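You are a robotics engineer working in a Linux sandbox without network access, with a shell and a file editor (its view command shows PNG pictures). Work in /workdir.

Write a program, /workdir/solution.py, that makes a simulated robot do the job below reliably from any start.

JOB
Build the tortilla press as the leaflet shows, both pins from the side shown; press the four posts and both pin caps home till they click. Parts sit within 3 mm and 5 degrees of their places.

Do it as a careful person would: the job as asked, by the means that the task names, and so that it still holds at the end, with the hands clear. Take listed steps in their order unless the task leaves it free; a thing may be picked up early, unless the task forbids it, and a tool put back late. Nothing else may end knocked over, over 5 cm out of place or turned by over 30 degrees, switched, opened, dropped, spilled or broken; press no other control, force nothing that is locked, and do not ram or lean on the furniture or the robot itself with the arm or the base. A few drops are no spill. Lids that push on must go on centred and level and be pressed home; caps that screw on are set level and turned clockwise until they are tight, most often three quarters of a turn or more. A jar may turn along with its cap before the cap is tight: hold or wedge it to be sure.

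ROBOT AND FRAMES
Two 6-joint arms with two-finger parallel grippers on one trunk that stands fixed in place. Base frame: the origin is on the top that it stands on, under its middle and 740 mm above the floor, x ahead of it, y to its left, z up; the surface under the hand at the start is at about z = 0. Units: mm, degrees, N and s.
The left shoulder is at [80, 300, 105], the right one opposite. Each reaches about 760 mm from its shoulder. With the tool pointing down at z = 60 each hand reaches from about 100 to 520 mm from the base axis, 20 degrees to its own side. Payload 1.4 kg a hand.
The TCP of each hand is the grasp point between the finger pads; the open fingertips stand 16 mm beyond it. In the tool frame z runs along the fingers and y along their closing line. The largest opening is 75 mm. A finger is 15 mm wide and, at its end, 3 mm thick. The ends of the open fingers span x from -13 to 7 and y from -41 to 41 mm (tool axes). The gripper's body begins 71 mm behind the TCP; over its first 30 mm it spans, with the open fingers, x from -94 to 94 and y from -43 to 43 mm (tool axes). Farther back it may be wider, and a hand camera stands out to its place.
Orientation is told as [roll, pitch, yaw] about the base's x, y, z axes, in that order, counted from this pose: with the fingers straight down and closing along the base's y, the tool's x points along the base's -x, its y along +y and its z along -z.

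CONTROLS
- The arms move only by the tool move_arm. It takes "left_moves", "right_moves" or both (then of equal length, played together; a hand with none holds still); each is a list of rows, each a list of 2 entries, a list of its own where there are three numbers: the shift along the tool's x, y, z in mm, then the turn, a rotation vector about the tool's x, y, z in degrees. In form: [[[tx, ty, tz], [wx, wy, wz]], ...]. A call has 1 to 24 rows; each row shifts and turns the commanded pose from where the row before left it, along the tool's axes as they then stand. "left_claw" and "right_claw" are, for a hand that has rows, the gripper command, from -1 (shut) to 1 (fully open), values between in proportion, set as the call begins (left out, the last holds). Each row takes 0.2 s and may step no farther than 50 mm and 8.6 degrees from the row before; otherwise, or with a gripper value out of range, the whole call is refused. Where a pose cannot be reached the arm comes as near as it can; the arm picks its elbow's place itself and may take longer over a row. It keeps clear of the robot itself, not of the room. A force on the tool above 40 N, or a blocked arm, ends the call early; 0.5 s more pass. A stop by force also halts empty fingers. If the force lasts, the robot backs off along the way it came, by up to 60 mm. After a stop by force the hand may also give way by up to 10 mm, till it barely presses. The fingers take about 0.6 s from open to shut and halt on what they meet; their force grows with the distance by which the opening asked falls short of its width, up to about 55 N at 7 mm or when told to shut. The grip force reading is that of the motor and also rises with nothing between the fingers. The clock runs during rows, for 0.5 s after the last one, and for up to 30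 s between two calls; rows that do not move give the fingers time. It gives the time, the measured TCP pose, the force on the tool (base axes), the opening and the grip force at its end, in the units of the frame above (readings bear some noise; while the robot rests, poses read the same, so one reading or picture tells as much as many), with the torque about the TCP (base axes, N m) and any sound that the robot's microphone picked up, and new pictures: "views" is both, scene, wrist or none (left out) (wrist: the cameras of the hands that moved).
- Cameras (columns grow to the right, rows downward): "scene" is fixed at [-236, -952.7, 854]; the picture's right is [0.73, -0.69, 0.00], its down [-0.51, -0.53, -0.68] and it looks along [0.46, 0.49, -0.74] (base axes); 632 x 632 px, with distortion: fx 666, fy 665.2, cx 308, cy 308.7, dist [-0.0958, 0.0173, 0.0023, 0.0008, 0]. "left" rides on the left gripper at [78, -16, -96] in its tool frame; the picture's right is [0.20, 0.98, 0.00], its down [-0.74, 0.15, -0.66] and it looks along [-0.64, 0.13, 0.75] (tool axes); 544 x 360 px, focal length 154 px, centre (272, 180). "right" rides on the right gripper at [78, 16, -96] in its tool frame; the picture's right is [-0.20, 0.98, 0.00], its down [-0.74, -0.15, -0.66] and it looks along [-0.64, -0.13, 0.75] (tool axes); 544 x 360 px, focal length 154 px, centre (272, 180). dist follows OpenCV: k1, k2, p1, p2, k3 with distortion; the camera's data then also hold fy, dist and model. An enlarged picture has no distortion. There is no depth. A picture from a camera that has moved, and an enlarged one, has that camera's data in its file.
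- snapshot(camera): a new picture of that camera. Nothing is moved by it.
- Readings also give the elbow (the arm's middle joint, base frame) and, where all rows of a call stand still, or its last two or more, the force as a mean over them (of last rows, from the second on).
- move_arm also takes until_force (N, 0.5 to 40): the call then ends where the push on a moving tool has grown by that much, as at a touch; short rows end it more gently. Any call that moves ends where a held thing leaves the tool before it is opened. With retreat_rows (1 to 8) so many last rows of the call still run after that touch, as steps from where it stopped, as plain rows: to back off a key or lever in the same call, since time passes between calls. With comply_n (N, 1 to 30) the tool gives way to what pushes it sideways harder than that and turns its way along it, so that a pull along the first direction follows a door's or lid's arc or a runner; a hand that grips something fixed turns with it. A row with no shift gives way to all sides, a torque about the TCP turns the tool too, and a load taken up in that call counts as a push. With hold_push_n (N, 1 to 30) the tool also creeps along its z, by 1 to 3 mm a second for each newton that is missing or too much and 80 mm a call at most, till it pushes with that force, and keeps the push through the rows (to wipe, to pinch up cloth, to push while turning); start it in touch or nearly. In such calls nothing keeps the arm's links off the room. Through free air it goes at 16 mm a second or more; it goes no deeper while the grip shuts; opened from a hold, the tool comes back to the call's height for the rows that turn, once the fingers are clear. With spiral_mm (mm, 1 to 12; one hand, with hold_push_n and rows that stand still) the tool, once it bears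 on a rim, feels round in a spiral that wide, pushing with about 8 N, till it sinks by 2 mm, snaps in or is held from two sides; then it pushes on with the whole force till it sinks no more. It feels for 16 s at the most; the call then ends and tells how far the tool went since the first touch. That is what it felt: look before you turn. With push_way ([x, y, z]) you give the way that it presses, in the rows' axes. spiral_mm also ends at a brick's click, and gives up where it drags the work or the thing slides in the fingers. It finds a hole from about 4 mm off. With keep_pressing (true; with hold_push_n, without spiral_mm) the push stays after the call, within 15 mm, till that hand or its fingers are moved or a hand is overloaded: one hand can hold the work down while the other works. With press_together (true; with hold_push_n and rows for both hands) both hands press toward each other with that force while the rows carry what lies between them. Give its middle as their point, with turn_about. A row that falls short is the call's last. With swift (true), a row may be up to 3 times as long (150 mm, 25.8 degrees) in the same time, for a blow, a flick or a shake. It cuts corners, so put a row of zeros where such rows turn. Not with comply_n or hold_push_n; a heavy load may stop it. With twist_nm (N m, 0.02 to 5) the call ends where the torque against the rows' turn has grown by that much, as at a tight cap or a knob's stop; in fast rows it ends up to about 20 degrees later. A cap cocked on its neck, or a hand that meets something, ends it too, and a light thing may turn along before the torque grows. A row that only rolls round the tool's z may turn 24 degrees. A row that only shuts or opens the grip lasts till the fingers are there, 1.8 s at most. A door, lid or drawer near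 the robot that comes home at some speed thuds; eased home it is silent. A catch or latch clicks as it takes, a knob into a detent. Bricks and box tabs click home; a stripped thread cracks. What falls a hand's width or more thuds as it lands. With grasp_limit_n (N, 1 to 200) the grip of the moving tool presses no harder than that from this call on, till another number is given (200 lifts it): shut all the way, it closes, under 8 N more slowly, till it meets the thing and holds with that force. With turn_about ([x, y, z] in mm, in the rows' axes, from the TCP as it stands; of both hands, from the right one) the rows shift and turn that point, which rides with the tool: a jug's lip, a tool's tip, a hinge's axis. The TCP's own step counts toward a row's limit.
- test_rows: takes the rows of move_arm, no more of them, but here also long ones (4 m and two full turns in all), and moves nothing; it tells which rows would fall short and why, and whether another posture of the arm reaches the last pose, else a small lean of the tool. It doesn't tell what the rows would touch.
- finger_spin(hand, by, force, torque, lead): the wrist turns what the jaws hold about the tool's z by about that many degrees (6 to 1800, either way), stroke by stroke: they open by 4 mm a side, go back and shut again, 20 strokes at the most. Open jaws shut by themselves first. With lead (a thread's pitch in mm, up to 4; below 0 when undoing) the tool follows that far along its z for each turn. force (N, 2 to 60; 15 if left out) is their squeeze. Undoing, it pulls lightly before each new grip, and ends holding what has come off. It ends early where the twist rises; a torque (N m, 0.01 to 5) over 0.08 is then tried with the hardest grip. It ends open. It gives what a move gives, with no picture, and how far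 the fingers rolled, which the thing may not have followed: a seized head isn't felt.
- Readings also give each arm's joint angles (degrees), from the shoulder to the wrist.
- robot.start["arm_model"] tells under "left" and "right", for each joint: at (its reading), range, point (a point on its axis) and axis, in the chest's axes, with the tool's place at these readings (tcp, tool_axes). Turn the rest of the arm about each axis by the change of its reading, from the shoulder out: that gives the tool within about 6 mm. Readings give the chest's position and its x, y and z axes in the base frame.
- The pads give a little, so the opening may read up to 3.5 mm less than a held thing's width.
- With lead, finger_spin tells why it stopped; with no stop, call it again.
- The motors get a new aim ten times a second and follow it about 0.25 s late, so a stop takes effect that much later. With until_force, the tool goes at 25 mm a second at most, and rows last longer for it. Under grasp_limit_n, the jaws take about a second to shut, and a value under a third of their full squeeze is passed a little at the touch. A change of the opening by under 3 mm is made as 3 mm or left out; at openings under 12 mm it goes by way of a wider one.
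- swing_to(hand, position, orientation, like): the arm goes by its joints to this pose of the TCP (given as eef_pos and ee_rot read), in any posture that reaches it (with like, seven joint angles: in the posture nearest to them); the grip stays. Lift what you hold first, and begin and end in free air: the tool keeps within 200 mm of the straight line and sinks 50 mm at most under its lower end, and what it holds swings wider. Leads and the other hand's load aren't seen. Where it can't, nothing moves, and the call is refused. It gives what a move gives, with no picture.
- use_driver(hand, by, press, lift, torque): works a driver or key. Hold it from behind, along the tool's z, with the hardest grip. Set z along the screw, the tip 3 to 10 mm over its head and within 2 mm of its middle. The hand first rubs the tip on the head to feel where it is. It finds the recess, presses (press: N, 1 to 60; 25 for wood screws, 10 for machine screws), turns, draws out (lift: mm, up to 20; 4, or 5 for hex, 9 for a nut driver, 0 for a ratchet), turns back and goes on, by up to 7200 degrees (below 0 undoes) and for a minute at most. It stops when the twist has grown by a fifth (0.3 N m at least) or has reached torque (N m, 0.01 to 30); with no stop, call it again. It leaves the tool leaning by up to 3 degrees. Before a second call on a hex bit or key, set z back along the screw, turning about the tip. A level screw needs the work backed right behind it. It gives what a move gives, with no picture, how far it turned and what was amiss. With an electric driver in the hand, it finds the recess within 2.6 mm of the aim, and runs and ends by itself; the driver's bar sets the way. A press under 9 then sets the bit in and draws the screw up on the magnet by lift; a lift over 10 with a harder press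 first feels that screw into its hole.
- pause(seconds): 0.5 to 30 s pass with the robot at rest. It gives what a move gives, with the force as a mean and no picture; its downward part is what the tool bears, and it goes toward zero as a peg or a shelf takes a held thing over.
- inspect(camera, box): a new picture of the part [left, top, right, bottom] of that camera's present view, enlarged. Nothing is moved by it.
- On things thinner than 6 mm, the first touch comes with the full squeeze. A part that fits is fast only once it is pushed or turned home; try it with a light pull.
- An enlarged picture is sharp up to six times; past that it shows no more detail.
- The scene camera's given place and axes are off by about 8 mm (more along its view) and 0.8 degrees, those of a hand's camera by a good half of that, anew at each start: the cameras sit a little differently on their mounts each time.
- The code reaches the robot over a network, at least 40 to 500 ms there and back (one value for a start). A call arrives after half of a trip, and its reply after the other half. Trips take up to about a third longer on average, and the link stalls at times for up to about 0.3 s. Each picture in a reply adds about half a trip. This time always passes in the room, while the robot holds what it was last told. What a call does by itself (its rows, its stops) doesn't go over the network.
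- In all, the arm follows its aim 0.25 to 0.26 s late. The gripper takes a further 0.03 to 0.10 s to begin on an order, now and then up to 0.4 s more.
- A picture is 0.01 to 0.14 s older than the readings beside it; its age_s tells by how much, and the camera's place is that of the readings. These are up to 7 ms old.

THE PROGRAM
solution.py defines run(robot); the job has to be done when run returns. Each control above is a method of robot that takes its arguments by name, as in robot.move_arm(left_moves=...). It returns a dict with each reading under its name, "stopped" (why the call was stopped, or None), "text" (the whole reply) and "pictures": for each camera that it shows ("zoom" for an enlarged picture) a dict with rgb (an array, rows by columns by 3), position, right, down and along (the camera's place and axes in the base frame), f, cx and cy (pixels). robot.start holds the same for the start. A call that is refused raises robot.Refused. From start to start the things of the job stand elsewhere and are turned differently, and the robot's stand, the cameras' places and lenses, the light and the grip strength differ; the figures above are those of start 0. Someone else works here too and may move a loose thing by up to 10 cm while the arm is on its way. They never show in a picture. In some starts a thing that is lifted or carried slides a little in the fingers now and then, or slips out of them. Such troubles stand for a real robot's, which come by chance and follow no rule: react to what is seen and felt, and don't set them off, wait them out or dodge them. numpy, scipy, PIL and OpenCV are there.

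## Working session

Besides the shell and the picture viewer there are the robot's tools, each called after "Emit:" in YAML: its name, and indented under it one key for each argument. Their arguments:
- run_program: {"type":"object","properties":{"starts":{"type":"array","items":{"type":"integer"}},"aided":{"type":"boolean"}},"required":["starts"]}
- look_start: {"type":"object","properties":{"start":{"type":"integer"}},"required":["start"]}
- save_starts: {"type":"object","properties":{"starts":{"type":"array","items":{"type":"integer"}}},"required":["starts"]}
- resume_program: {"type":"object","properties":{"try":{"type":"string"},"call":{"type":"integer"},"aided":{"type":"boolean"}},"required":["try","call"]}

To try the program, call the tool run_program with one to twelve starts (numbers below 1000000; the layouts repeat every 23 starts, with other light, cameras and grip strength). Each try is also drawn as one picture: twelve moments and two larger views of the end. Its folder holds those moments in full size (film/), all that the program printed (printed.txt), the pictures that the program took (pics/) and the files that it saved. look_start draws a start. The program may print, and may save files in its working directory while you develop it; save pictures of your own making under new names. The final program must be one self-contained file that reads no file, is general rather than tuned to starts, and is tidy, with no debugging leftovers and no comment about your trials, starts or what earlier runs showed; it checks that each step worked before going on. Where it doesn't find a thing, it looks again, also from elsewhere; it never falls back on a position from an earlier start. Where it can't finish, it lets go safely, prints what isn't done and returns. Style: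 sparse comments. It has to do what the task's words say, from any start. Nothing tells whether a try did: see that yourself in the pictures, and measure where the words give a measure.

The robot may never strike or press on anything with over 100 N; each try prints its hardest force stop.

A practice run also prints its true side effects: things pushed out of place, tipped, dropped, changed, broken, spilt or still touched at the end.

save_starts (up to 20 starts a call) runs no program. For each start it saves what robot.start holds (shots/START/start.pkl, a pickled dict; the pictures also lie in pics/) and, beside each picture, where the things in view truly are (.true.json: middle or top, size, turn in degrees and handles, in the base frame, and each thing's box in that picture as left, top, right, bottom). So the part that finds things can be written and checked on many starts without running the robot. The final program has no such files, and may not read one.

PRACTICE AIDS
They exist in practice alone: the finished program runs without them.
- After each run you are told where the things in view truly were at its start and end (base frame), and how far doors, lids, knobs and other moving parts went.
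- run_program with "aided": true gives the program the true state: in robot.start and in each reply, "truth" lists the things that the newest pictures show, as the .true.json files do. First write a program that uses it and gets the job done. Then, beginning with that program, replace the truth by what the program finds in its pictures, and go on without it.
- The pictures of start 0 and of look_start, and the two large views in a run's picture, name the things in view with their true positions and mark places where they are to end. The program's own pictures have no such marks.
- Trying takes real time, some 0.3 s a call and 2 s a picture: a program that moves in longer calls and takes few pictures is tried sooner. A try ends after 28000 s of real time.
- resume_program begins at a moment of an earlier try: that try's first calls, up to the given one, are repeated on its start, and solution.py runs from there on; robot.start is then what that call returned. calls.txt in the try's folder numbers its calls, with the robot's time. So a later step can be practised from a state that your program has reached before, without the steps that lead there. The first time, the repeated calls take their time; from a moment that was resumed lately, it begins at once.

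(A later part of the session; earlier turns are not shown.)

```bash
cd /workdir && sed -n 1,290p src/i_job.py
```

```text
ROUND, SPINS = ("pin", "cap"), range(-45, 46, 15)


class Missing(Trouble):
    """A part was not found in a whole search."""


class Builder:
    def __init__(self, cell):
        self.cell, self.survey = cell, Survey(cell)
        self.base = next(t for t in self.survey.missing if t.name == "base")
        self.failed, self.aimed, self.taken, self.pins = [], None, None, {}

    def find(self, name):
        """The nearest loose part of that name; it is looked for if none is known."""
        for again in (True, False):
            parts = [t for t in self.cell.named(name) if not t.built]
            if parts and self.base in self.cell.things:
                return min(parts, key=lambda t: np.linalg.norm(t.middle() - self.base.middle()))
            if again:
                self.survey.run(("base", name))
        raise Missing(f"the {'base' if parts else name} cannot be found")

    def bar(self, name):
        return next((t for t in self.cell.named(name) if t.built), None) or self.find(name)

    @staticmethod
    def holds(arm):
        return arm.width - 5 < arm.gap < arm.width + 3

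    def check_grip(self, arm):
        if not self.holds(arm):
            raise Lost(arm.held)

    def prepare(self):
        for arm in self.cell.arms:
            found = self.cell.find_fingers(arm)
            self.cell.park(arm)
            if not found:
                self.cell.find_fingers(arm)
        self.survey.run(PARTS, thorough=True)
        self.find("base")

    def withdraw(self):
        """Empties the hands and takes them out of the way."""
        for arm in self.cell.arms:
            arm.aim, part = arm.read, arm.held
            if part and part.built:
                self.let_go(arm, self.taken[1], self.base, None)
            elif part:
                self.put_back(arm)
                arm.held = None
                self.survey.forget(part)
            if arm.hand.T[2, 3] < 150:
                arm.lift(45)
        for arm in self.cell.arms:
            self.cell.park(arm)

    def put_back(self, arm):
        """Returns a part to where it was taken from, or else sets it down below the hand, as long as it is held."""
        tool, opening = self.taken
        if arm.gap > 5:
            arm.lift(55)
        if arm.gap > 5:
            try:
                self.cell.park(self.cell.other(arm))
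                self.cell.travel(arm, backed(tool, 40))
            except Trouble:
                tool = shift(0, 0, -self.cell.drop(arm.held)) @ arm.hand.T
        for height, pace in ((10, 12), (0, 4)):
            if arm.gap > 5:
                arm.glide(backed(tool, height), pace, touching=not height)
        if arm.gap > 5:
            self.let_go(arm, opening, None, None)

    def recover(self, trouble):
        """Gives up what is no longer certain, and looks for it anew."""
        self.failed += [self.aimed] * bool(self.aimed)
        self.aimed = None
        self.withdraw()
        if isinstance(trouble, Lost):
            thing = trouble.thing
            thing.built &= thing.name not in BARS or BARS[thing.name].x in self.pins
            self.survey.forget(self.base if thing.built else thing)
        if isinstance(trouble, Missing):
            for thing in [t for t in self.cell.things if not t.built and t.name not in ("base", "leaflet")]:
                self.survey.forget(thing)
        self.survey.run()
        self.find("base")

    def pick(self, part, step, lift):
        """Takes a part, unless a close look shows that the plan does not suit it."""
        cell, arm, g, planned = self.cell, step.arm, step.grasp, part.T
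        on_part = inv(part.T) @ step.source[1] @ g.T
        resting = [part.parent, part] if part.parent else [part]
        self.aimed = arm, part.T @ on_part
        cell.park(cell.other(arm))
        cell.travel(arm, backed(part.T @ on_part, 40), g.opening)
        for height in (22, 22, None):
            aimed = inv(arm.hand.T) @ part.T
            cell.observe(arm, resting, part.corners(), 45 if part.parent else 14)
            distance, angle = apart(planned @ on_part, part.T @ on_part)
            if distance > 12 or angle > 12 or not arm.can_hold(part.T @ on_part):
                return False
            distance, angle = apart(aimed @ on_part, inv(arm.hand.T) @ part.T @ on_part)
            if distance < 4 and angle < 3 or height is None:
                break
            arm.settle(backed(part.T @ on_part, height))
        arm.settle(backed(part.T @ on_part, 18))
        arm.settle(part.T @ on_part, 8, 2)
        arm.set_gap(0)
        self.taken = arm.hand.T, g.opening
        slip = (inv(arm.hand.T) @ part.T @ on_part)[:3, 3]
        arm.held, arm.width = part, g.width
        arm.grip = arm.first_grip = shift(slip[0], 0, slip[2]) @ inv(g.T)
        part.parent = part.floor = None
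        self.check_grip(arm)
        if lift:
            arm.lift(lift)
            arm.loosen(2 * (part.name in BARS))
            self.check_grip(arm)
        return True

    def let_go(self, arm, opening, parent, floor):
        part, arm.held = arm.held, None
        part.parent, part.floor, part.doubt = parent, floor, Part.PUT
        arm.set_gap(opening)
        arm.lift(40)
        part.level()

    def put_down(self, part, step):
        cell, arm, (station, target) = self.cell, step.arm, step.target
        floor, was = apply(target, part.shape.corners())[:, 2].min(), self.base.T
        cell.travel(arm, shift(0, 0, 40) @ target @ inv(arm.grip))
        for height in (8, None):
            self.check_grip(arm)
            if station.on:
                cell.observe(arm, [self.base], np.vstack([part.corners(), apply(target, part.shape.corners())]), 45)
                target, was = self.base.T @ inv(was) @ target, self.base.T
            if height:
                arm.settle(shift(0, 0, height) @ target @ inv(arm.grip), 12)
        arm.glide(shift(0, 0, -0.8) @ target @ inv(arm.grip), 3, touching=True)
        self.let_go(arm, step.grasp.opening, station.on, floor)

    def vacant(self, part, poses, margin):
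        """Which of the poses leave room all round the part, on whatever it would lie."""
        P = np.vstack([part.shape.corners(), part.shape.edges[::25, :3]]) @ poses[:, :3, :3].transpose(0, 2, 1) + poses[:, None, :3, 3]
        floor, room = P[..., 2].min(), np.full(P.shape[:2], np.inf)
        P[..., 2] = floor + 5
        for thing in [t for t in self.cell.things if t is not part] + [self.cell.stand]:
            for solid in thing.shape.solids:
                if apply(thing.T, solid.corners)[:, 2].max() > floor + 3:
                    room = np.minimum(room, solid.distance(apply(inv(thing.T), P)))
        return room.min(1) > margin

    def post_stations(self, post):
        width, height, _ = POSTS[post.name]
        standing = [flat(x, y, yaw, DECK) for x, y in ((-25, -55), (-25, 0), (-25, 55), (25, -55), (25, 55)) for yaw in range(0, 180, 20)]
        lying = [flat(0, y, yaw, DECK + z) @ pose(rot(turn)) @ shift(0, 0, -height / 2) for y in (-50, 0, 50)
                 for z, turn, step in ((8, 90 * X, 20), (width / 2, 90 * Y, 30)) for yaw in range(0, 360, step)]
        poses = self.base.T @ np.array(standing + lying)
        return [Station([T, T @ HALF_TURN], on=self.base) for T in poses[self.vacant(post, poses, 10)]]

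    def table_stations(self, part):
        """Free places among the known things where a large part can be laid down, turned."""
        known = ConvexHull(np.vstack([t.corners()[:, :2] for t in self.cell.things])).equations
        grid, out = table_grid(15), []
        grid = grid[((grid[:, :2] @ known[:, :2].T + known[:, 2]).max(1) < -40) & (np.linalg.norm(grid - part.T[:3, 3], axis=1) < 260)]
        for yaw in range(0, 360, 30):
            poses = np.array([flat(x, y, yaw) for x, y, _ in sorted(grid, key=lambda p: np.linalg.norm(p - part.T[:3, 3]))])
            for margin in (18, 8):
                poses_left = poses[self.vacant(part, poses, margin)]
                while len(poses_left):
                    T = poses_left[0]
                    out.append(Station([T], cost=apart(T, part.T)[0] / 150 + (margin < 18)))
                    poses_left = poses_left[np.linalg.norm(poses_left[:, :3, 3] - T[:3, 3], axis=1) > 70]
        return out

    def plan(self, part, grasps, stations):
        """The fingers turn a round part freely about its axis, and they right a post that lies askew."""
        poses = spun(part.T, SPINS) if part.name in ROUND else [part.T]
        if part.name in POSTS and part.floor is None:
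            poses = [part.T @ pose(rot(Z * turn)) for turn in range(-20, 21, 10)]
        return Planner(self.cell, part, grasps, [Station(poses), *stations], self.failed).solve()

    def look_closely(self, part):
        arm = self.cell.overlook(part.middle(), 280)
        if arm:
            part.doubt = np.maximum(part.doubt, Part.PUT)
            self.cell.observe(arm, [part.parent, part] if part.parent else [part], part.corners(), 45)

    def fetch(self, part, grasps, stations, goal, lift=38):
        """Takes up a part, if need be by way of other places, till a hand holds it as its goal needs."""
        for _ in range(9):
            try:
                step, *later = self.plan(part, grasps, [*(stations(part) if lift else []), goal])
            except Trouble:
                self.look_closely(part)
                raise
            if self.pick(part, step, lift):
                self.aimed = step.arm, step.target[1] @ step.grasp.T
                if not later:
                    return step
                self.put_down(part, step)
        raise Trouble(f"the {part.name} cannot be taken in the right way")

    def miss(self, part, seat, point=(0, 0, 0)):
        """How far a point of the part is from where it is in the seat, in the axes of the base."""
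        return apply(inv(self.base.T) @ part.T, point) - apply(seat, point)

    def fit_post(self, name, side):
        cell, base, (width, height, x) = self.cell, self.base, POSTS[name]
        post = self.find(name)
        seat = shift(x, side * POST_Y, DECK - SOCKET_DEPTH)
        step = self.fetch(post, post_grasps(width, height), self.post_stations, Station(
            [base.T @ seat, base.T @ seat @ HALF_TURN], [(0, 0, 45)], price=lambda arm, tools: (tilt_of(tools) / 9) ** 2))
        arm = step.arm
        if step.target[1][:3, 0] @ base.T[:3, 0] < 0:
            seat = seat @ HALF_TURN

        def above(z):
            return base.T @ shift(0, 0, z) @ seat @ inv(arm.grip)

        def off_centre():
            return np.abs(self.miss(post, seat)[:2]).max()

        def look():
            cell.observe(arm, [base], apply(base.T @ seat, [(0, 0, 15), (0, 0, 60)]), 70)

        cell.travel(arm, above(45))
        self.check_grip(arm)
        look()
        for _ in range(14):
            for _ in range(3):
                arm.arrive(above(SOCKET_DEPTH + 4), 12 * Z)
                if off_centre() < 1.2:
                    break
            self.check_grip(arm)
            look()
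            if off_centre() < 1.3:
                arm.glide(above(6), 4, touching=True)
                if self.miss(post, seat)[2] < SOCKET_DEPTH - 4.5:
                    break
                look()
        else:
            raise Trouble(f"the {name} does not find its socket")
        if not cell.press({arm: (above(0), apply(base.T @ seat, 0 * Z), -Z)}):
            raise Trouble(f"the {name} does not click")
        self.let_go(arm, step.grasp.opening, base, None)
        cell.things.remove(post)
        base.shape = base.shape.joined(post.shape, seat)

    def look_at_press(self, arm, *parts):
        cell, base = self.cell, self.base
        focus = np.vstack([t.corners() for t in (base, *parts, arm.held) if t])
        cell.observe(arm, [base, *parts], base.corners(), 10, cell.witness(None, base, focus, 10))

    def crookedness(self, part):
        """How far the hole of the lid or lever is off along the press, and its free end across."""
        bar = BARS[part.name]
        return np.array([self.miss(part, bar.seat, bar.x * X)[0], self.miss(part, bar.seat, -bar.x * X)[1]])

    def roll_in(self, arm, part):
        """Brings a bar between its posts, rolled, so that one lower edge goes in first and guides the other."""
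        base, bar = self.base, BARS[part.name]

        def edge(side):
            return np.array([88 * np.sign(bar.x), -15 * side, bar.z - 12 - bar.seat[2, 3]])

        def poised(aside, height, roll=12):
            return shift(0, aside * side, 27 + height) @ bar.seat @ about(edge(side), bar.pitch * Y) @ about(edge(side), roll * side * X)

        def tool(T):
            return base.T @ T @ inv(arm.grip)

        def look(T):
            self.check_grip(arm)
            self.look_at_press(arm)
            log('  roll', part.name, side, self.miss(part, T, edge(side)).round(1), self.miss(part, T, -edge(side)).round(1), arm.force)
            return self.miss(part, T, edge(side))

        slacks = {}
        for side in (-1, 1):
            slacks[side] = arm.chain.slack(arm.joints_for(tool(poised(0, 0))))
        side = max(slacks, key=slacks.get)
        self.cell.travel(arm, tool(shift(*bar.hover) @ bar.seat))
        look(shift(*bar.hover) @ bar.seat)
        ready, dipped = poised(4.5, bar.clear), poised(4.5, -4.5)
```

```bash
cd /workdir && sed -n 290,545p src/i_job.py; cat src/j_run.py
```

```text
        ready, dipped = poised(4.5, bar.clear), poised(4.5, -4.5)
        for _ in range(4):
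            for _ in range(6):
                for _ in range(3):
                    arm.arrive(tool(ready), base.T[:3, :3] @ (0.4 * bar.hover[0], 0, 10))
                    if (np.abs(self.miss(part, ready, edge(side))) < (1, 1.6, 3)).all():
                        break
                if (np.abs(look(ready)) < (1.3, 2, 3)).all():
                    break
            arm.glide(tool(dipped), 6, touching=True)
            off = look(dipped)
            if off[2] < 5:
                extra = shift(0, -off[1], -max(off[2], 0))
                arm.trace([tool(extra @ T) for T in (dipped, poised(-4, -4.5), poised(-3.5, -5.5, 0), poised(-1, -14, 0))], 4)
                if look(poised(0, -14, 0))[2] < 7:
                    return
            arm.glide(tool(ready), 6, touching=True)
        raise Trouble(f"the {part.name} does not go between its posts")

    def set_down(self, arm, part, opening):
        base, bar, fix = self.base, BARS[part.name], np.zeros(2)
        scale = (0.3 if bar.x in self.pins else 1, 0.65)
        for _ in range(4):
            for _ in range(4):
                turn = about(bar.x * X, -np.degrees(fix[1] / bar.x / 2) * Z)
                arm.glide(base.T @ shift(fix[0], 0, 0.3) @ bar.seat @ turn @ inv(arm.grip), 3, touching=True)
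                if np.abs(self.crookedness(part) * scale).max() < 0.7:
                    break
                fix = np.clip(fix - self.crookedness(part) * 0.8, -5, 5)
            self.check_grip(arm)
            self.look_at_press(arm)
            log('  set', part.name, fix.round(1), self.crookedness(part).round(1), self.miss(part, bar.seat).round(1), arm.force)
            if np.abs(self.crookedness(part) * scale).max() < 1.1:
                break
        self.let_go(arm, opening, base, None)
        part.doubt = np.array([2, 2, 2, 1, 1, 1.0])
        self.look_at_press(arm, part)

    def lay(self, name):
        """Lays the lid or the lever between its posts, or puts it straight if it lies there already."""
        base, bar, part = self.base, BARS[name], self.bar(name)
        for tries in range(4):
            off = np.abs(self.miss(part, bar.seat, bar.x * X))
            inside = (off < (9, 3, 5)).all() and apart(part.T, base.T @ bar.seat)[1] < 8
            log('  lay', name, off.round(1), self.crookedness(part).round(1))
            if inside and (np.abs(self.crookedness(part)) < np.add((1.6 + (bar.x in self.pins), 2.6), 0.4 * tries)).all():
                part.built = True
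                return
            goal = Station([base.T @ bar.seat], [(0, 0, 40), base.T[:3, :3] @ bar.hover], price=lambda arm, tools: (tilt_of(tools) / 30) ** 2)
            step = self.fetch(part, fitting(part.shape, bar_grasps(*bar.hold)), self.table_stations, goal, 0 if inside else 38)
            if not inside:
                self.roll_in(step.arm, part)
            self.set_down(step.arm, part, step.grasp.opening)
        raise Trouble(f"the {name} does not lie straight")

    def review(self, name):
        """Takes a new look at the lid or the lever, and puts it straight if need be."""
        cell, part = self.cell, self.bar(name)
        for arm in cell.arms:
            cell.park(arm)
        arm = part.built and cell.overlook(self.base.middle(), 290)
        if arm:
            part.doubt = np.array([1.5, 2.5, 0.5, 0.3, 0.3, 1.2])
            self.look_at_press(arm, part)
        self.lay(name)

    def round_stations(self, part):
        out = []
        rest = shift(0, -30) @ about((0, 7.6, -8.9), -4 * X) if part.name == "pin" else np.eye(4)
        levels = {0: [(x, y) for x in (-80, 0, 80) for y in (-140, 140)]}
        if part.name == "cap":
            levels[DECK + PLATE] = [(x, y) for x in (-35, 35) for y in (-50, 50)]
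        for z, spots in levels.items():
            poses = self.base.T @ np.array([flat(x, y, yaw, z + 8.9) @ rest for x, y in spots for yaw in range(0, 360, 30)])
            out += [Station(spun(T, SPINS), cost=1.0 * (z > 0), on=self.base) for T in poses[self.vacant(part, poses, 14)]]
        return out

    def axle_station(self, seat, side, way, sight=1.0, alone=False):
        """A pin or cap at its seat, coming from one side; the hand's camera should look along it."""
        T, out = self.base.T @ seat, side * self.base.T[:3, 1]

        def price(arm, tools):
            ray = tools[..., :3, :] @ arm.mount[:, 3] - (T[:3, 3] - 40 * out)
            askew = np.degrees(np.arccos(ray @ out / np.linalg.norm(ray, axis=-1)))
            corners = tools[..., None, :3, :] @ np.column_stack([Planner.EXTREMES[:, :3], np.ones(4)])[:, :, None]
            beyond = (Planner.EXTREMES[:, 3] - (corners[..., 0] - self.base.T[:3, 3]) @ out).max(-1)
            fits = (arm.sign * out[1] > 0) & ((sight == 0) | (np.abs(tools[..., :3, 1] @ out) < 0.5)) & (alone | (beyond < -2))
            return np.where(fits, sight * (askew / 45) ** 2, np.inf)

        return Station(spun(T, range(-45, 46, 5)), [way * out, way * out + 35 * Z], -12 * out * (not alone), price=price)

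    def spin_of(self, step, seat):
        return seat @ pose(rot(Y * rotvec((self.base.T @ seat)[:3, :3].T @ step.target[1][:3, :3])[1]))

    def look_at_pin(self, arm, seat, eye, play):
        cell, base, pin = self.cell, self.base, arm.held
        self.check_grip(arm)
        focus = np.vstack([pin.corners(), apply(base.T @ seat, (0, 8, 0))])
        witness = cell.witness(eye, base, focus, 70) or eye and cell.witness(None, base, focus, 80)
        cell.observe(arm, [base], focus, 60, witness, play)
        if witness:
            arm.first_grip = arm.grip
        log('  pin', self.miss(pin, seat).round(1), self.miss(pin, seat, 84 * Y).round(1), arm.force, base.T[:2, 3])

    def aim_pin(self, arm, seat):
        """Puts the tip before the hole. The hand's own camera cannot see the pin's slope, so the other hand watches."""
        cell, base, pin = self.cell, self.base, arm.held
        play = Cell.IN_HAND * (1, 1, 1, 1, 0.45, 1)

        def at(out, up=0):
            return base.T @ shift(0, -out, up) @ seat @ inv(arm.grip)

        cell.travel(arm, at(92, 35))
        self.check_grip(arm)
        shaft = np.vstack([apply(T, np.outer(range(40, 76, 5), Y)) for T in (pin.T, at(85) @ arm.grip)])
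        ways = [unit(base.T[:3, :3] @ (x, y, -0.55)) for x in (-1, 1) for y in (-0.9, 0, 0.9)]
        eye = cell.overlook(shaft.mean(0), 330, ways, [cell.other(arm)], (shaft, pin))
        self.look_at_pin(arm, seat, eye, play)
        arm.glide(at(92))
        for tries in range(10):
            arm.arrive(at(81), -12 * base.T[:3, 1])
            self.look_at_pin(arm, seat, eye, play)
            if all(np.hypot(*self.miss(pin, seat, y * Y)[::2]) < most + 0.15 * tries for y, most in ((84, 1.2), (0, 1.8))):
                break
        return eye

    def slide_pin(self, arm, seat, eye, goal):
        """Moves the pin along the line it is on, wiggling where it sticks, till it stands so far out; true if it does."""
        base, pin, axes = self.base, arm.held, self.base.T[:3, :3].T
        out, stalls = -self.miss(pin, seat)[1], 0
        length, start, read = out - goal, arm.aim, arm.read
        end = start @ inv(arm.aim_for(arm.hand.T)) @ arm.aim_for(shift(*length * axes[1]) @ arm.hand.T)
        while (out - goal) * np.sign(length) > 4 + stalls / 2:
            if stalls == 5:
                return False
            gone = (arm.read - read)[:3, 3] @ axes[1] / length
            stride = min(abs(out - goal) + 1.5, 10 if stalls else 17)
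            if stalls:
                arm.send(arm.steps([between(start, end, gone - 2 / abs(length))], 5), touching=True)
                arm.wiggle(between(start, end, gone + stride / abs(length)), (0.7 + 0.8 * stalls) * axes[::2])
            else:
                arm.send(arm.steps([between(start, end, gone + stride / abs(length))], 5), touching=True)
            base.doubt = np.array([2, 4, 0.2, 0.15, 0.15, 1.5])
            self.look_at_pin(arm, seat, eye, np.zeros(6))
            before, out = out, -self.miss(pin, seat)[1]
            stalls = 0 if (before - out) * np.sign(length) > 0.45 * stride else stalls + 1
        return True

    def fit_pin(self, name):
        """Puts a pin most of the way through; the rest is done together with its cap."""
        if self.failed:
            self.review(name)
        base, pin, x = self.base, self.find("pin"), BARS[name].x
        seat = shift(x, -POST_Y - 15.6, BARS[name].z)

        def inside():
            return all(np.hypot(*self.miss(pin, seat, y * Y)[::2]) < 12 for y in (0, 84)) and self.miss(pin, seat)[1] > -66

        started = inside()
        step = self.fetch(pin, pin_grasps(), self.round_stations, self.axle_station(shift(0, -16) @ seat, -1, 70, alone=True), 0 if started else 38)
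        arm, seat = step.arm, self.spin_of(step, seat)
        eye = None if started else self.aim_pin(arm, seat)
        try:
            if not self.slide_pin(arm, seat, eye, 16):
                self.slide_pin(arm, seat, eye, 90)
                raise Trouble("the pin does not go through")
        finally:
            if inside():
                pin.T = base.T @ shift(0, self.miss(pin, seat)[1]) @ seat
                self.let_go(arm, step.grasp.opening, base, None)
            elif self.holds(arm):
                arm.glide(shift(*-15 * base.T[:3, 1]) @ arm.hand.T, 5, touching=True)
        pin.built, self.pins[x] = True, pin

    def fit_cap(self, name):
        cell, base, cap, x, z = self.cell, self.base, self.find("cap"), BARS[name].x, BARS[name].z
        pin = self.pins[x]
        seat, home = shift(x, POST_Y + 18, z), shift(x, -POST_Y - 15.6, z)
        backing = Planner(cell, pin, head_pushes(), [self.axle_station(home, -1, 30, 0)] * 2).solve()[0]
        backer, g, home = backing.arm, backing.grasp, self.spin_of(backing, home)
        goal = self.axle_station(seat, 1, 25)
        goal.helper, goal.opening = [backer.joints_for(base.T @ home @ g.T)], 25
        step = self.fetch(cap, cap_grasps(), self.round_stations, goal)
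        arm, seat = step.arm, self.spin_of(step, seat)

        def at(out, up=0):
            return base.T @ shift(0, out, up) @ seat @ inv(arm.grip)

        def look():
            self.check_grip(arm)
            focus = np.vstack([cap.corners(), apply(base.T @ seat, (0, -10, 0))])
            cell.observe(arm, [base], focus, 70, cell.witness(None, base, focus, 80))
            log('  cap', self.miss(cap, seat, -9 * Y).round(1), arm.force, backer.force, base.T[:2, 3])

        def backing_at(out, up=0):
            return base.T @ shift(0, -out, up) @ home @ g.T

        cell.travel(arm, at(28, 35))
        look()
        arm.glide(at(28))
        behind = 9 - self.miss(pin, home)[1]
        cell.travel(backer, backing_at(behind, 30), 0)
        for up in (0, None):
            cell.observe(backer, [base], pin.corners(), 70, cell.witness(None, base, pin.corners(), 80))
            if up is not None:
                backer.settle(backing_at(behind, up), 8, 2)
        backer.glide(backing_at(0), 4, touching=True)
        pin.T = base.T @ home
        try:
            for _ in range(4):
                for _ in range(10):
                    arm.arrive(at(16), 12 * base.T[:3, 1])
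                    look()
                    if np.hypot(*self.miss(cap, seat, -9 * Y)[::2]) < 1.6:
                        break
                arm.glide(at(5), 3, touching=True)
                way = base.T[:3, 1]
                if cell.press({arm: (at(0), apply(base.T @ seat, 0 * Y), -way), backer: (backing_at(0), apply(base.T @ home, (0, -8, -2.5)), way)}):
                    break
                base.doubt = np.array([3, 4, 0.2, 0.15, 0.15, 1.5])
                arm.glide(at(20), 5, touching=True)
            else:
                raise Trouble("the cap does not click")
        except Trouble:
            arm.glide(at(28), 8, touching=True)
            backer.glide(backing_at(12), 8, touching=True)
            raise
        self.let_go(arm, goal.opening, base, None)
        cap.built = True
        backer.trace([backing_at(10), backing_at(14, 35)], 12)

    def steps(self):
        """The leaflet's steps in their order."""
        out = [("finding the parts", self.prepare, ())]
        out += [(f"the {label} {name}", self.fit_post, (name, side)) for name in POSTS for label, side in (("left", 1), ("right", -1))]
        for name in BARS:
            out += [(f"the {name}", self.lay, (name,)), (f"the {name}'s pin", self.fit_pin, (name,)),
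                    (f"the {name}'s cap", self.fit_cap, (name,)), (f"the check of the {name}", self.review, (name,))]
        return out

    def attempt(self, action, arguments=(), recovering=True):
        self.failed, patience, trouble = [], 12, None
        while patience > 0:
            try:
                if trouble and recovering:
                    self.recover(trouble)
                action(*arguments)
                self.aimed = None
                return True
            except Exception as error:
                print(f"Trouble: {error}.")
                trouble, patience = error, patience - (6 if isinstance(error, Missing) else 1)
        return False


def run(robot):
    builder = Builder(Cell(robot))
    steps = builder.steps()
    while steps and builder.attempt(*steps[0][1:]):
        steps.pop(0)
    builder.attempt(builder.withdraw, recovering=False)
    print("Not done: " + ", ".join(step[0] for step in steps) + "." if steps else "The press is built.")
```

```bash
cd /workdir && cat src/c_shapes.py; cat dev/b.sh dev/hooks.py dev/full.py dev/m7.py dev/q5.py dev/q6.py dev/fk.sh
```

```text
class Shape:
    """Edges to be seen, and convex solids that hide things and stand in the way."""
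    STEP = 0.7

    def __init__(self):
        self.edges = np.zeros((0, 13))
        self.solids, self.rods = [], []

    def add(self, P, D, n1, n2, weight):
        parts = [np.broadcast_to(v, P.shape) for v in (P, D, n1, n2)]
        self.edges = np.vstack([self.edges, np.hstack(parts + [np.full((len(P), 1), weight)])])

    def line(self, a, b, n1, n2, weight=1.0):
        a, b = np.array(a, float), np.array(b, float)
        s = np.arange(0.4, np.linalg.norm(b - a) - 0.3, self.STEP)
        if weight:
            self.add(a + np.outer(s, unit(b - a)), unit(b - a), n1, n2, weight)
        return self

    def patch(self, x, y, z, length, width, weight=1.0):
        C = [(x + a * length / 2, y + b * width / 2, z) for a, b in ((1, 1), (-1, 1), (-1, -1), (1, -1))]
        for i in range(4):
            self.line(C[i - 1], C[i], Z, Z, weight)
        return self

    def ring(self, centre, normal, radius, rim=False, weight=1.0):
        radial = spokes(normal, int(2 * np.pi * radius / self.STEP))
        self.add(centre + radius * radial, np.cross(normal, radial), normal, radial if rim else normal, weight)
        return self

    def solid(self, corners):
        self.solids.append(Solid(corners))
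        return self

    def box(self, lo, hi, under=0.0):
        ends = np.array([lo, hi], float)
        for k in range(3):
            i, j = (k + 1) % 3, (k + 2) % 3
            for si in (0, 1):
                for sj in (0, 1):
                    ab = ends.copy()
                    ab[:, i], ab[:, j] = ends[si, i], ends[sj, j]
                    n1, n2 = np.eye(3)[i] * (2 * si - 1), np.eye(3)[j] * (2 * sj - 1)
                    self.line(ab[0], ab[1], n1, n2, under if n1[2] + n2[2] < 0 else 1.0)
        return self.solid(corners_of(lo, hi))

    def rod(self, a, b, ra, rb=None):
        a, b, rb = np.array(a, float), np.array(b, float), rb or ra
        self.rods.append((a, b, ra, rb))
        radial = spokes(unit(b - a), 12)
        return self.solid(np.vstack([a + ra * radial, b + rb * radial]))

    def joined(self, other, T):
        s, e = Shape(), other.edges
        turned = [e[:, k:k + 3] @ T[:3, :3].T for k in (3, 6, 9)]
        s.edges = np.vstack([self.edges, np.hstack([apply(T, e[:, :3])] + turned + [e[:, 12:]])])
        s.solids = self.solids + [Solid(apply(T, b.corners)) for b in other.solids]
        s.rods = self.rods + [(apply(T, a), apply(T, b), ra, rb) for a, b, ra, rb in other.rods]
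        return s

    def corners(self):
        return np.vstack([s.corners for s in self.solids])

    def outline(self, eye):
        e = self.edges
        ray = eye - e[:, :3]
        ray /= np.linalg.norm(ray, axis=1, keepdims=True)
        f1, f2 = (ray * e[:, 6:9]).sum(1), (ray * e[:, 9:12]).sum(1)
        drawn = (e[:, 6:9] == e[:, 9:12]).all(1)
        keep = np.maximum(f1, f2) > np.where(drawn, 0.2, 0.0)
        weight = e[:, 12] * np.where(~drawn & (np.minimum(f1, f2) > 0), 0.6, 1.0)
        P, D, W = [e[keep, :3]], [e[keep, 3:6]], [weight[keep]]
        for a, b, ra, rb in self.rods:
            axis, length = unit(b - a), np.linalg.norm(b - a)
            along = (eye - a) @ axis
            off = eye - a - along * axis
            c = (ra + (rb - ra) * along / length) / max(np.linalg.norm(off), 1e-6)
            s = np.arange(0.3, length, self.STEP)[:, None] / length
            for side in (-1, 1) if abs(c) < 0.95 else ():
                n = c * unit(off) + side * np.sqrt(1 - c * c) * np.cross(axis, unit(off))
                p, q = a + ra * n, b + rb * n
                P.append(p + s * (q - p))
                D.append(np.tile(unit(q - p), (len(s), 1)))
                W.append(np.ones(len(s)))
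        return np.vstack(P), np.vstack(D), np.concatenate(W)


class Solid:
    def __init__(self, corners):
        self.corners = np.array(corners, float)
        planes = np.unique(ConvexHull(self.corners).equations.round(4), axis=0)
        self.normals, self.offsets = planes[:, :3], planes[:, 3]
        self.centre = self.corners.mean(0)
        self.radius = np.linalg.norm(self.corners - self.centre, axis=1).max()

    def distance(self, P):
        return (P @ self.normals.T + self.offsets).max(-1)

    def hides(self, eye, P, margin):
        a = eye @ self.normals.T + self.offsets - margin
        slope = P @ self.normals.T + self.offsets - margin - a
        t = -a / np.where(np.abs(slope) < 1e-9, 1e-9, slope)
        enter, leave = np.where(slope <= -1e-9, t, 0).max(1), np.where(slope > -1e-9, t, 1).min(1)
        return np.maximum(enter, 0) < np.minimum(leave, 1)


def corners_of(lo, hi):
    return np.array([(x, y, z) for x in (lo[0], hi[0]) for y in (lo[1], hi[1]) for z in (lo[2], hi[2])], float)


def spokes(axis, n):
    u = unit(np.cross(axis, Z if abs(axis[2]) < 0.9 else X))
    t = np.arange(n)[:, None] * 2 * np.pi / n
    return np.cos(t) * u + np.sin(t) * np.cross(axis, u)


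# Every part has the axes that it has in the built press: x from the red marks to the hinge, z up.
DECK, SOCKET_DEPTH, POST_Y = 26.8, 14.8, 23.7
HINGE_X, FULCRUM_X = 100.0, -104.0
BORE, PLATE = 4.6, 18.0
PIN_PLACES, CAP_PLACES = ((0.3, -41.7, 22.3), (-54.7, -41.7, 22.3)), ((53.4, 35, 17.5), (53.4, -25, 17.5))


def base_shape():
    s = Shape().box((-130, -81.7, 0), (130, 81.7, DECK))
    for side in (-1, 1):
        s.patch(HINGE_X, side * POST_Y, DECK, 24.8, 16.8, 2.0)
        s.patch(FULCRUM_X, side * POST_Y, DECK, 32.8, 16.8, 2.0)
        s.patch(-107, side * 58, DECK + 0.5, 26, 32, 2.0)
    return s


def post_shape(width, height):
    w = width / 2
    s = Shape().box((-w, -8, 1.5), (w, 8, height), under=0.4)
    foot = corners_of((1.5 - w, -6.5, 0), (w - 1.5, 6.5, 0))[[0, 2, 6, 4]]
    for i in range(4):
        s.line(foot[i - 1], foot[i], -Z, unit(unit(foot[i - 1] + foot[i]) - Z))
    for side in (-1, 1):
        s.ring(np.array([0, 8 * side, height - 15]), side * Y, BORE, weight=2.0)
    return s.solid(np.vstack([foot, corners_of((-w, -8, 1.5), (w, 8, 1.5))[::2]]))


def lid_shape():
    s = Shape().box((-86.3, -79.8, 0), (86, 79.8, PLATE)).box((-70, -15, PLATE), (112, 15, 42))
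    for side in (-1, 1):
        s.ring(np.array([HINGE_X, 15 * side, 30]), side * Y, BORE, weight=2.0)
    return s


def lever_shape():
    s = Shape().box((-120, -15, 0), (141, 15, 24))
    for side in (-1, 1):
        s.ring(np.array([FULCRUM_X, 15 * side, 12]), side * Y, BORE, weight=2.0)
    knob = 125 * X
    return s.rod(knob + 36 * Z, knob + 42 * Z, 14.4).ring(knob + 42 * Z, Z, 14.4, True).solid(beam(knob + 24 * Z, knob + 49 * Z, 8))


def pin_shape():
    s = Shape().rod(-8 * Y, 7.6 * Y, 8.9).rod(7.6 * Y, 79 * Y, 4).rod(79 * Y, 84 * Y, 4, 1.5)
    return s.ring(-8 * Y, -Y, 8.8, True).ring(7.6 * Y, Y, 8.8, True).ring(84 * Y, Y, 1.5, True)


def cap_shape():
    s, radial = Shape().rod(-9 * Y, 7.6 * Y, 8.85).rod(7.6 * Y, 9 * Y, 8.85, 7.45), spokes(Y, 80)
    s.add(7.6 * Y + 8.85 * radial, np.cross(Y, radial), (radial + Y) / 2 ** 0.5, radial, 0.7)
    return s.ring(-9 * Y, -Y, 8.85, True).ring(9 * Y, Y, 7.45, True).ring(-9 * Y, -Y, 5.35, weight=0.5)


def rack_shape():
    s = Shape().box((-65, -55, 0), (65, 55, 20))
    for side in (-1, 1):
        s.patch(35, 30 * side, 20, 33.8, 17.8).patch(-35, 30 * side, 20, 25.8, 17.8)
    return s


def board_shape():
    s = Shape().box((-85, -62, 0), (85, 62, 8))
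    for x, y, _ in PIN_PLACES:
        s.solid(corners_of((x - 9, y + 15, 8), (x + 9, y + 21, 20))).solid(corners_of((x - 9, y + 80, 8), (x + 9, y + 88, 20)))
    for x, y, _ in CAP_PLACES:
        s.solid(corners_of((x - 13, y - 6.5, 8), (x + 13, y + 6.5, 13)))
    return s


def crate_shape():
    return Shape().box((-173.5, -104, 0), (173.5, 104, 40))


def jar_shape():
    return Shape().rod(8 * Z, 64 * Z, 27).solid(beam(0 * Z, 8 * Z, 24)).rod(72 * Z, 81 * Z, 26).ring(81 * Z, Z, 25.5, True).ring(72 * Z, Z, 26).ring(6 * Z, Z, 26.5)


def leaflet_shape():
    C = np.array([(-99, -210, 1), (-99, 210, 1), (56, 210, 265), (56, -210, 265)], float)
    s, front = Shape(), unit((-264, 0, 155))
    for i in range(4):
        s.line(C[i - 1], C[i], front, front)
    return s.solid(np.vstack([C, C * (1, 1, 0)]))


def beam(a, b, radius):
    radial = radius * spokes(unit(np.subtract(b, a)), 8)
    return np.vstack([a + radial, b + radial])


@lru_cache(maxsize=None)
def finger_shape(side):
    s, m, out = Shape(), np.array([1.0, side, 1.0]), side * Y
    back = m * [(5.5, 3, 15.7), (6.3, 7.2, -11.5), (7, 18.7, -40)]
    s.line(back[0], back[1], X, out).line(back[1], back[2], X, out).line(m * (5.5, 0, 15.7), back[0], X, Z, 4.0)
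    s.line(m * (4, 0, 16), m * (-5.5, 0, 16), Z, -out, 2.0).line(m * (-5.5, 0, 16), m * (-34, 0.5, -20), unit(Z - X), -out)
    tip = [(6, 0, 16), (-6.5, 0, 16), (6, 3, 16), (-6.5, 3, 16)]
    knee = [(6.5, 0.5, -11.5), (-31, 0.5, -11.5), (6.5, 7.2, -11.5), (-31, 7.2, -11.5)]
    heel = [(8, 1, -44), (8, 21, -44), (-72, 1, -42), (-72, 20, -42)]
    return s.solid(m * (tip + knee)).solid(m * (knee + heel)).solid(m * corners_of((-92, 0, -60), (8, 24, -44)))


def gripper_shape(gap):
    s = Shape().joined(finger_shape(1), shift(0, gap / 2)).joined(finger_shape(-1), shift(0, -gap / 2))
    return s.solid(corners_of((-94, -43, -76), (4, 43, -56))).solid(beam((-44, 0, -76), (-44, 0, -195), 32))


@lru_cache(maxsize=None)
def gripper_balls(gap, camera_y):
    """The gripper as balls (x, y, z, radius); those of the fingertips come first."""
    rows = []
    for z, back, thick in ((16, -6.5, 3), (9, -13, 4), (1, -20, 5.3), (-11, -31, 7.2), (-22, -45, 12), (-33, -60, 16), (-45, -92, 22), (-58, -92, 24)):
        for x in np.linspace(back, 6.5, int(np.ceil((6.5 - back) / 11)) + 1):
            rows += [(x, side * (gap / 2 + y), z, 0) for side in (-1, 1) for y in (0, thick)]
    rows += [(x, y, -68, 11) for x in np.linspace(-83, -7, 5) for y in np.linspace(-33, 33, 5)]
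    rows += [(-44, 0, z, 31) for z in range(-90, -181, -22)] + [(-82, 0, -90, 18)]
    rows += [(x, camera_y * x / 78, -103, 7) for x in range(0, 70, 12)] + [(78, camera_y, -96, 18)]
    return np.array(rows, float)
#!/bin/sh
cd /workdir; cat src/*.py dev/hooks.py dev/$1.py > solution.py; python3 -m py_compile solution.py; rm -rf __pycache__


import pickle, time, os, traceback, sys
np.set_printoptions(precision=2, suppress=True, linewidth=200)
LOG = open('log.txt', 'w')
STATE = dict(calls=0, obs=0, t0=time.time(), pics=[])
DUMP = True
cv2.setNumThreads(1)


def log(*a):
    print(f"[{STATE['calls']}]", *a, file=LOG, flush=True)


def _draw(view, things):
    im = np.ascontiguousarray(view.rgb).copy()
    for t in things:
        s = view.samples(t, 5)
        if len(s[0]) < 1: continue
        tr = edge_rows(view, t, s, 0.8)[2]
        for u, w in zip(view.project(apply(t.T, s[0])), tr):
            cv2.circle(im, tuple(int(v) for v in u * 16), 14, (0, 255, 0) if w > .5 else (255, 0, 255), -1, cv2.LINE_AA, 4)
    return im


class Spy:
    def __init__(s, robot):
        s._r = robot; s.start = robot.start; s.Refused = robot.Refused

    def __getattr__(s, n):
        if n.startswith('_'): raise AttributeError(n)
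        f = getattr(s._r, n)

        def g(**k):
            STATE['calls'] += 1
            r = f(**k)
            if n == 'move_arm':
                extra = [l for l in r['text'].split('\n') if not l.startswith(('left_', 'right_', 'chest', 't:', 'left joints', 'right joints'))]
                for h in ('left', 'right'):
                    if h + '_moves' in k:
                        log('   mv', h[0], len(k[h + '_moves']), 't', r['t'], r[h + '_eef_pos'], 'F', r[h + '_force'], 'gap', r[h + '_finger_gap'],
                            {a: np.round(b, 2).tolist() for a, b in k.items() if 'moves' not in a} or '', r['stopped'] or '', extra or '')
            if n == 'test_rows' and ('meet' in r['text'] or 'no clear' in r['text']): log('   test', *[(a[0], len(b)) for a, b in k.items()], r['text'][-150:])
            if n == 'inspect': STATE['pics'] = STATE['pics'][-3:] + [{a: b for a, b in r['pictures']['zoom'].items() if a != 'rgb'}]
            if r.get('truth'): STATE['truth'] = r['truth']
            return r
        return g

    def __getstate__(s): return {}


def _wrap():
    observe, match, zoom, solve, fingers = Cell.observe, Cell.match, Cell.zoom, Planner.solve, Cell.find_fingers
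    os.makedirs('obs', exist_ok=True)
    seen = []

    def zoom2(self, *a, **k):
        v = zoom(self, *a, **k); seen.append(v); return v

    def match2(self, *a, **k):
        r = match(self, *a, **k); STATE['m'].append(f'{r.merit:.2f} {r.agreed:.2f} {r.seen:.2f} {r.worst.name}'); return r

    def observe2(self, arm, resting, focus, margin=10, witness=None, play=Cell.IN_HAND):
        seen.clear(); STATE['m'] = []; STATE['obs'] += 1
        things = resting + [arm.held] * bool(arm.held)
        was = [inv(arm.hand.T) @ t.T for t in things]
        if DUMP:
            with open(f"obs/{STATE['calls'] + 1:04d}.pkl", 'wb') as f: _P(f).dump((self, arm, resting, focus, margin, witness and witness.carrier))
        try:
            return observe(self, arm, resting, focus, margin, witness, play)
        finally:
            log('obs', arm.side[0] + 'w' * bool(witness), STATE['m'], *[f"{t.name}: {twist(inv(w) @ inv(arm.hand.T) @ t.T).round(1)}" for t, w in zip(things, was)])
            for i, v in enumerate(seen + [witness] * bool(witness)):
                cv2.imwrite(f"obs/o{STATE['calls']:04d}_{i}.jpg", _draw(v, things)[:, :, ::-1], [1, 88])
            if DUMP:
                with open(f"obs/{STATE['calls']:04d}.pics", 'wb') as f: pickle.dump(STATE['pics'][-2:], f)

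    def solve2(self):
        t = time.time(); steps = solve(self)
        log('plan', self.part.name, f'{self.total:.1f} {time.time() - t:.1f}s', *[describe(s) for s in steps])
        return steps

    def fingers2(self, arm):
        m = arm.mount; r = fingers(self, arm); log('fingers', arm.side, r, twist(inv(m) @ arm.mount)); return r

    examine, recover = Survey.examine, Builder.recover

    def examine2(self, view, *a, **k):
        t = time.time(); before = list(self.cell.things)
        with open(f"obs/v{STATE['calls']:04d}.pkl", 'wb') as f: _P(f).dump((self, view.carrier, view.mount, dict(f=view.f, cx=view.centre[0] + .5, cy=view.centre[1] + .5)))
        cv2.imwrite(f"obs/v{STATE['calls']:04d}.png", view.rgb[:, :, ::-1])
        import fcntl
        with open('/tmp/off_lock%d' % (os.getpid() % 2 if view.size[0] > 1000 else os.getpid()), 'w') as lock:
            fcntl.flock(lock, fcntl.LOCK_EX); examine(self, view, *a, **k); view.distances = None
        log('examined', view.rgb.shape[:2], f'{time.time() - t:.0f}s', [(t.name, *t.middle().round()[:2].astype(int).tolist()) for t in self.cell.things if t not in before])
        cv2.imwrite(f"obs/o{STATE['calls']:04d}_s.jpg", _draw(view, self.cell.things)[:, :, ::-1], [1, 88])

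    def recover2(self, trouble):
        log('TROUBLE', trouble, [f'{fr.name}:{fr.lineno}' for fr in traceback.extract_tb(trouble.__traceback__)])
        recover(self, trouble)

    Survey.examine, Builder.recover = examine2, recover2
    Cell.observe, Cell.match, Cell.zoom, Planner.solve, Cell.find_fingers = observe2, match2, zoom2, solve2, fingers2


def describe(s):
    a, b = s.source[1] @ s.grasp.T, s.target[1] @ s.grasp.T
    return f"| {s.arm.side[0]} w{s.grasp.width}/{s.grasp.opening} tilt {tilt_of(a) * np.sign(a[2, 0] + 1e-6):.0f}>{tilt_of(b) * np.sign(b[2, 0] + 1e-6):.0f} to {b[:3, 3].round()}"


NAMES = {'press base': 'base', 'press lid': 'lid', 'press lever': 'lever', 'hinge pin': 'pin', 'pin cap': 'cap', 'pin board': 'board', 'post rack': 'rack', 'gift crate': 'crate', 'cactus jelly jar': 'jar', 'tortilla press leaflet': 'leaflet'}


def true_parts(truth):
    out = []
    for t in truth:
        n, (x, y, z), yaw = NAMES.get(t['name'], t['name']), t['centre'], t['yaw']
        if n not in KINDS: continue
        if n in POSTS:
            w, h, _ = POSTS[n]
            T = flat(x, y, yaw + 270, 8) @ pose(rot(X * 90)) @ shift(0, 0, -h / 2) if t['tilt'] > 45 else flat(x, y, yaw + 90, z - h / 2)
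        else:
            T = {'pin': flat(x, y, yaw, z) @ shift(0, -38), 'cap': flat(x, y, yaw + 180, z)}.get(n, flat(x, y, yaw + 90) @ shift({'lid': -13, 'lever': -10.5}.get(n, 0)))
        out.append(Part(n, KINDS[n].shape, T))
        if n not in ROUND: out[-1].floor = 0
    return out


def from_truth(cell, truth):
    cell.things += true_parts(truth)
    if not cell.named('board'):
        p = cell.named('cap')[0]
        cell.things.append(Part('board', KINDS['board'].shape, p.T @ shift(*-np.array(CAP_PLACES[0])))); cell.things[-1].floor = 0
    for p in cell.named('pin') + cell.named('cap'): p.parent = cell.named('board')[0]




class _P(pickle.Pickler):
    def persistent_id(s, o):
        if isinstance(o, type) and globals().get(o.__name__) is o and o.__module__ == __name__: return o.__name__
        if isinstance(o, Shape) and hasattr(o, 'key'): return o.key
        if isinstance(o, Shape) and any(o is k.shape for k in KINDS.values()): return ('_kind', ([n for n, k in KINDS.items() if k.shape is o][0],))
        if isinstance(o, np.ndarray) and o.ndim == 3 and o.dtype == np.uint8: return ('_blank', o.shape)
        if isinstance(o, Spy) or isinstance(o, View) or callable(o) and getattr(o, '__name__', '') in ('<lambda>', 'price'): return 'None'


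class _U(pickle.Unpickler):
    def persistent_load(s, n): return globals().get(n) if isinstance(n, str) else globals()[n[0]](*n[1])


def _kind(n): return KINDS[n].shape


def _blank(*shape): return np.zeros(shape, np.uint8)


def _keyed(n, f):
    def g(*a):
        s = f(*a); s.key = (n, a); return s
    return g


for _n in [n for n in list(globals()) if n.endswith('_shape') and n != 'finger_shape']: globals()[_n] = _keyed(_n, globals()[_n])


def checkpoint(name, obj):
    log('checkpoint', name)
    with open(f'cp_{STATE["calls"]:04d}_{name}.pkl', 'wb') as f: _P(f).dump(obj)


def restore(robot, path):
    import glob
    path = sorted(glob.glob('/workdir/runs/' + path))[-1]
    obj = _U(open(path, 'rb')).load()
    STATE['calls'] = int(os.path.basename(path)[3:7])
    obj[0].cell.robot = Spy(robot)
    for t in obj[0].cell.things: t.name = NAMES.get(t.name, t.name)
    return obj


def _points(*names):
    def wrapped(n, f):
        def g(self, *a):
            checkpoint(n, (self, *a))
            return f(self, *a)
        return g
    for n in names: setattr(Builder, n, wrapped(n, getattr(Builder, n)))


def dev_scene(cell, base):
    v = cell.zoom(None, base.corners(), 40)
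    T = search([v], base, [(shift(*base.middle()), [15, 15, 8, .6, .6, 1.])], 3000)
    cell.scene.T = base.T @ inv(T) @ cell.scene.T
    log('scene', fit([(v, base)], [cell.scene], [Tie(None, cell.scene, shift(*base.middle()), [10, 10, 10, .8, .8, .8])]))
_run = run
def run(robot):
    _wrap(); _points('fit_post', 'lay', 'review', 'fit_pin', 'fit_cap')
    try: _run(Spy(robot))
    except Exception: traceback.print_exc(file=sys.stdout); traceback.print_exc(file=LOG)
    log('END', f"{time.time() - STATE['t0']:.0f}s", f'cpu {time.process_time():.0f}s', 'MB', __import__('resource').getrusage(0).ru_maxrss // 1024)
class Done(BaseException): pass
def push_pose(yaw, lean, low):
    tip = np.array([(x, side * 3, 16) for x in (6, -6.5) for side in (-1, 1)])
    R = rot(X * lean) @ rot(Z * yaw) @ DOWN
    centre = R @ (0, 0, 16)
    return pose(R, (-centre[0], -8 - (tip @ R[1]).max(), -low - centre[2]))
def trials(b, pushes, families, seed):
    cell, base = b.cell, b.base
    (arm, pa), (backer, pb) = pushes.items()
    rng = np.random.default_rng(seed)
    home = shift(HINGE_X, -POST_Y - 15.6, 57)
    was = base.T
    for yaw, lean, low, n, spread in families:
        G = push_pose(yaw, lean, low)
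        backer.glide(base.T @ shift(0, -12) @ home @ G, 8, touching=True)
        for i in range(n):
            if i % 5 == 0:
                base.doubt = np.array([2, 2, 0.2, 0.15, 0.15, 1.0])
                cell.observe(backer, [base], b.pins[HINGE_X].corners(), 70)
            dx, dz = rng.uniform(-1, 1, 2) * spread
            T = base.T @ shift(dx, 0, dz) @ home @ G
            backer.glide(shift(*-8 * base.T[:3, 1]) @ T, 10, touching=True)
            backer.glide(T, 8, touching=True)
            P = {arm: pa, backer: (T, apply(base.T @ home, (dx, -8, -2.5)), pb[2])}
            for f in (22, 32, 38):
                r = cell.push(P, f)
                if r['stopped']: break
            F = backer.force
            cell.push(P, 0)
            before = arm.read
            backer.glide(shift(*-14 * base.T[:3, 1]) @ T, 8, touching=True)
            moved = (arm.read - before)[:3, 3] @ base.T[:3, 1]
            log('TRIAL', yaw, lean, low, i, round(dx, 1), round(dz, 1), 'F', F[1], 'moved', round(moved, 1), arm.force[1], backer.force[1], r['stopped'] or '', 'STUCK' * int(moved < -2.5))
            if moved < -2.5: print('stuck', yaw, lean, low, i); raise Done
    raise Done
def run(robot):
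    _wrap()
    b, name = restore(robot, '030_start101/cp_0380*')
    def press(cell, pushes):
        checkpoint('press', (b, pushes))
        trials(b, pushes, [(30, 10, 2.5, 30, 3)], 1)
    Cell.press = press
    try: b.fit_cap(name)
    except Done: pass
exec(open('/workdir/dev/fake.py').read().split("if __name__")[0])
for s in map(int,sys.argv[1:]):
    cell=world(s); b=Builder(cell); b.base=base=cell.named('base')[0]; out=[]
    cell.keep_in_sight(apply(b.base.T, [(x, y, 50) for x in range(-130, 131, 20) for y in range(-100, 101, 25)]))
    for n,(w,h,x) in POSTS.items():
        for side in (1,-1): b.base.shape=b.base.shape.joined(KINDS[n].shape,shift(x,side*POST_Y,12))
    cell.things=[t for t in cell.things if t.name not in POSTS]
    for name,bar in BARS.items():
        p=cell.named(name)[0]; p.T=base.T@bar.seat
        home=shift(bar.x,-POST_Y-15.6,bar.z); pin=Part('pin',KINDS['pin'].shape,base.T@home); cell.things.append(pin)
        for G in (pin_grasps(),head_pushes()):
            try:
                P=Planner(cell,pin,G,[b.axle_station(home,-1,30,0)]*2); st=P.solve()[0]
                T=st.target[1]@st.grasp.T; arm=st.arm
                sl=[arm.chain.slack(arm.chain.joints(arm.pushing(T,apply(base.T@home,0*Y),f*base.T[:3,1]))) for f in (0,36)]
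                out.append(f"{(P.total-7)/2:.1f} {short(st).split('>')[0]} sl {sl[0]:.0f}/{sl[1]:.0f}")
            except Trouble: out.append('none')
    print(s,base.T[:2,3].round(),' | '.join(out),flush=True)
exec(open('/workdir/dev/off.py').read())
b,P=restore(R,'035_start101/cp_0432*')
cell,base=b.cell,b.base
B=inv(base.T)
for f in (0,10,22,30,34,38,42,46):
    balls=[];out=[]
    for arm,(T,pt,way) in P.items():
        V=arm.pushing(T,pt,f*way); q=arm.chain.joints(V)
        balls.append(arm.balls(V,arm.gap,q))
        W=B@V; out.append(f"{arm.side[0]} {W[:3,3].round()} z {W[:3,2].round(2)} q {q.round()}")
    a,c=balls
    D=np.linalg.norm(a[0][:,None]-c[0],axis=2)-a[1][:,None]-c[1]; i,j=np.unravel_index(D.argmin(),D.shape)
    arms=list(P)
    print(f,*out,'sp %.0f'%D.min(),gripper_balls(17,arms[0].camera_y)[i] if i<len(a[0])-15 else i,gripper_balls(0,arms[1].camera_y)[j] if j<len(c[0])-15 else j)
#!/bin/sh
cd /workdir; (python3 dev/${F:-fake}.py 0 1 2 3 4 5 6 7 8 9 10 > /tmp/a.txt 2>&1 & python3 dev/${F:-fake}.py 11 12 13 14 15 16 17 18 19 20 21 22 > /tmp/b.txt 2>&1; wait); cat /tmp/a.txt /tmp/b.txt | sed 's/no hand can bring the [a-z ]* to its place@fetch,solve2,solve/NOPLAN/g'
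```

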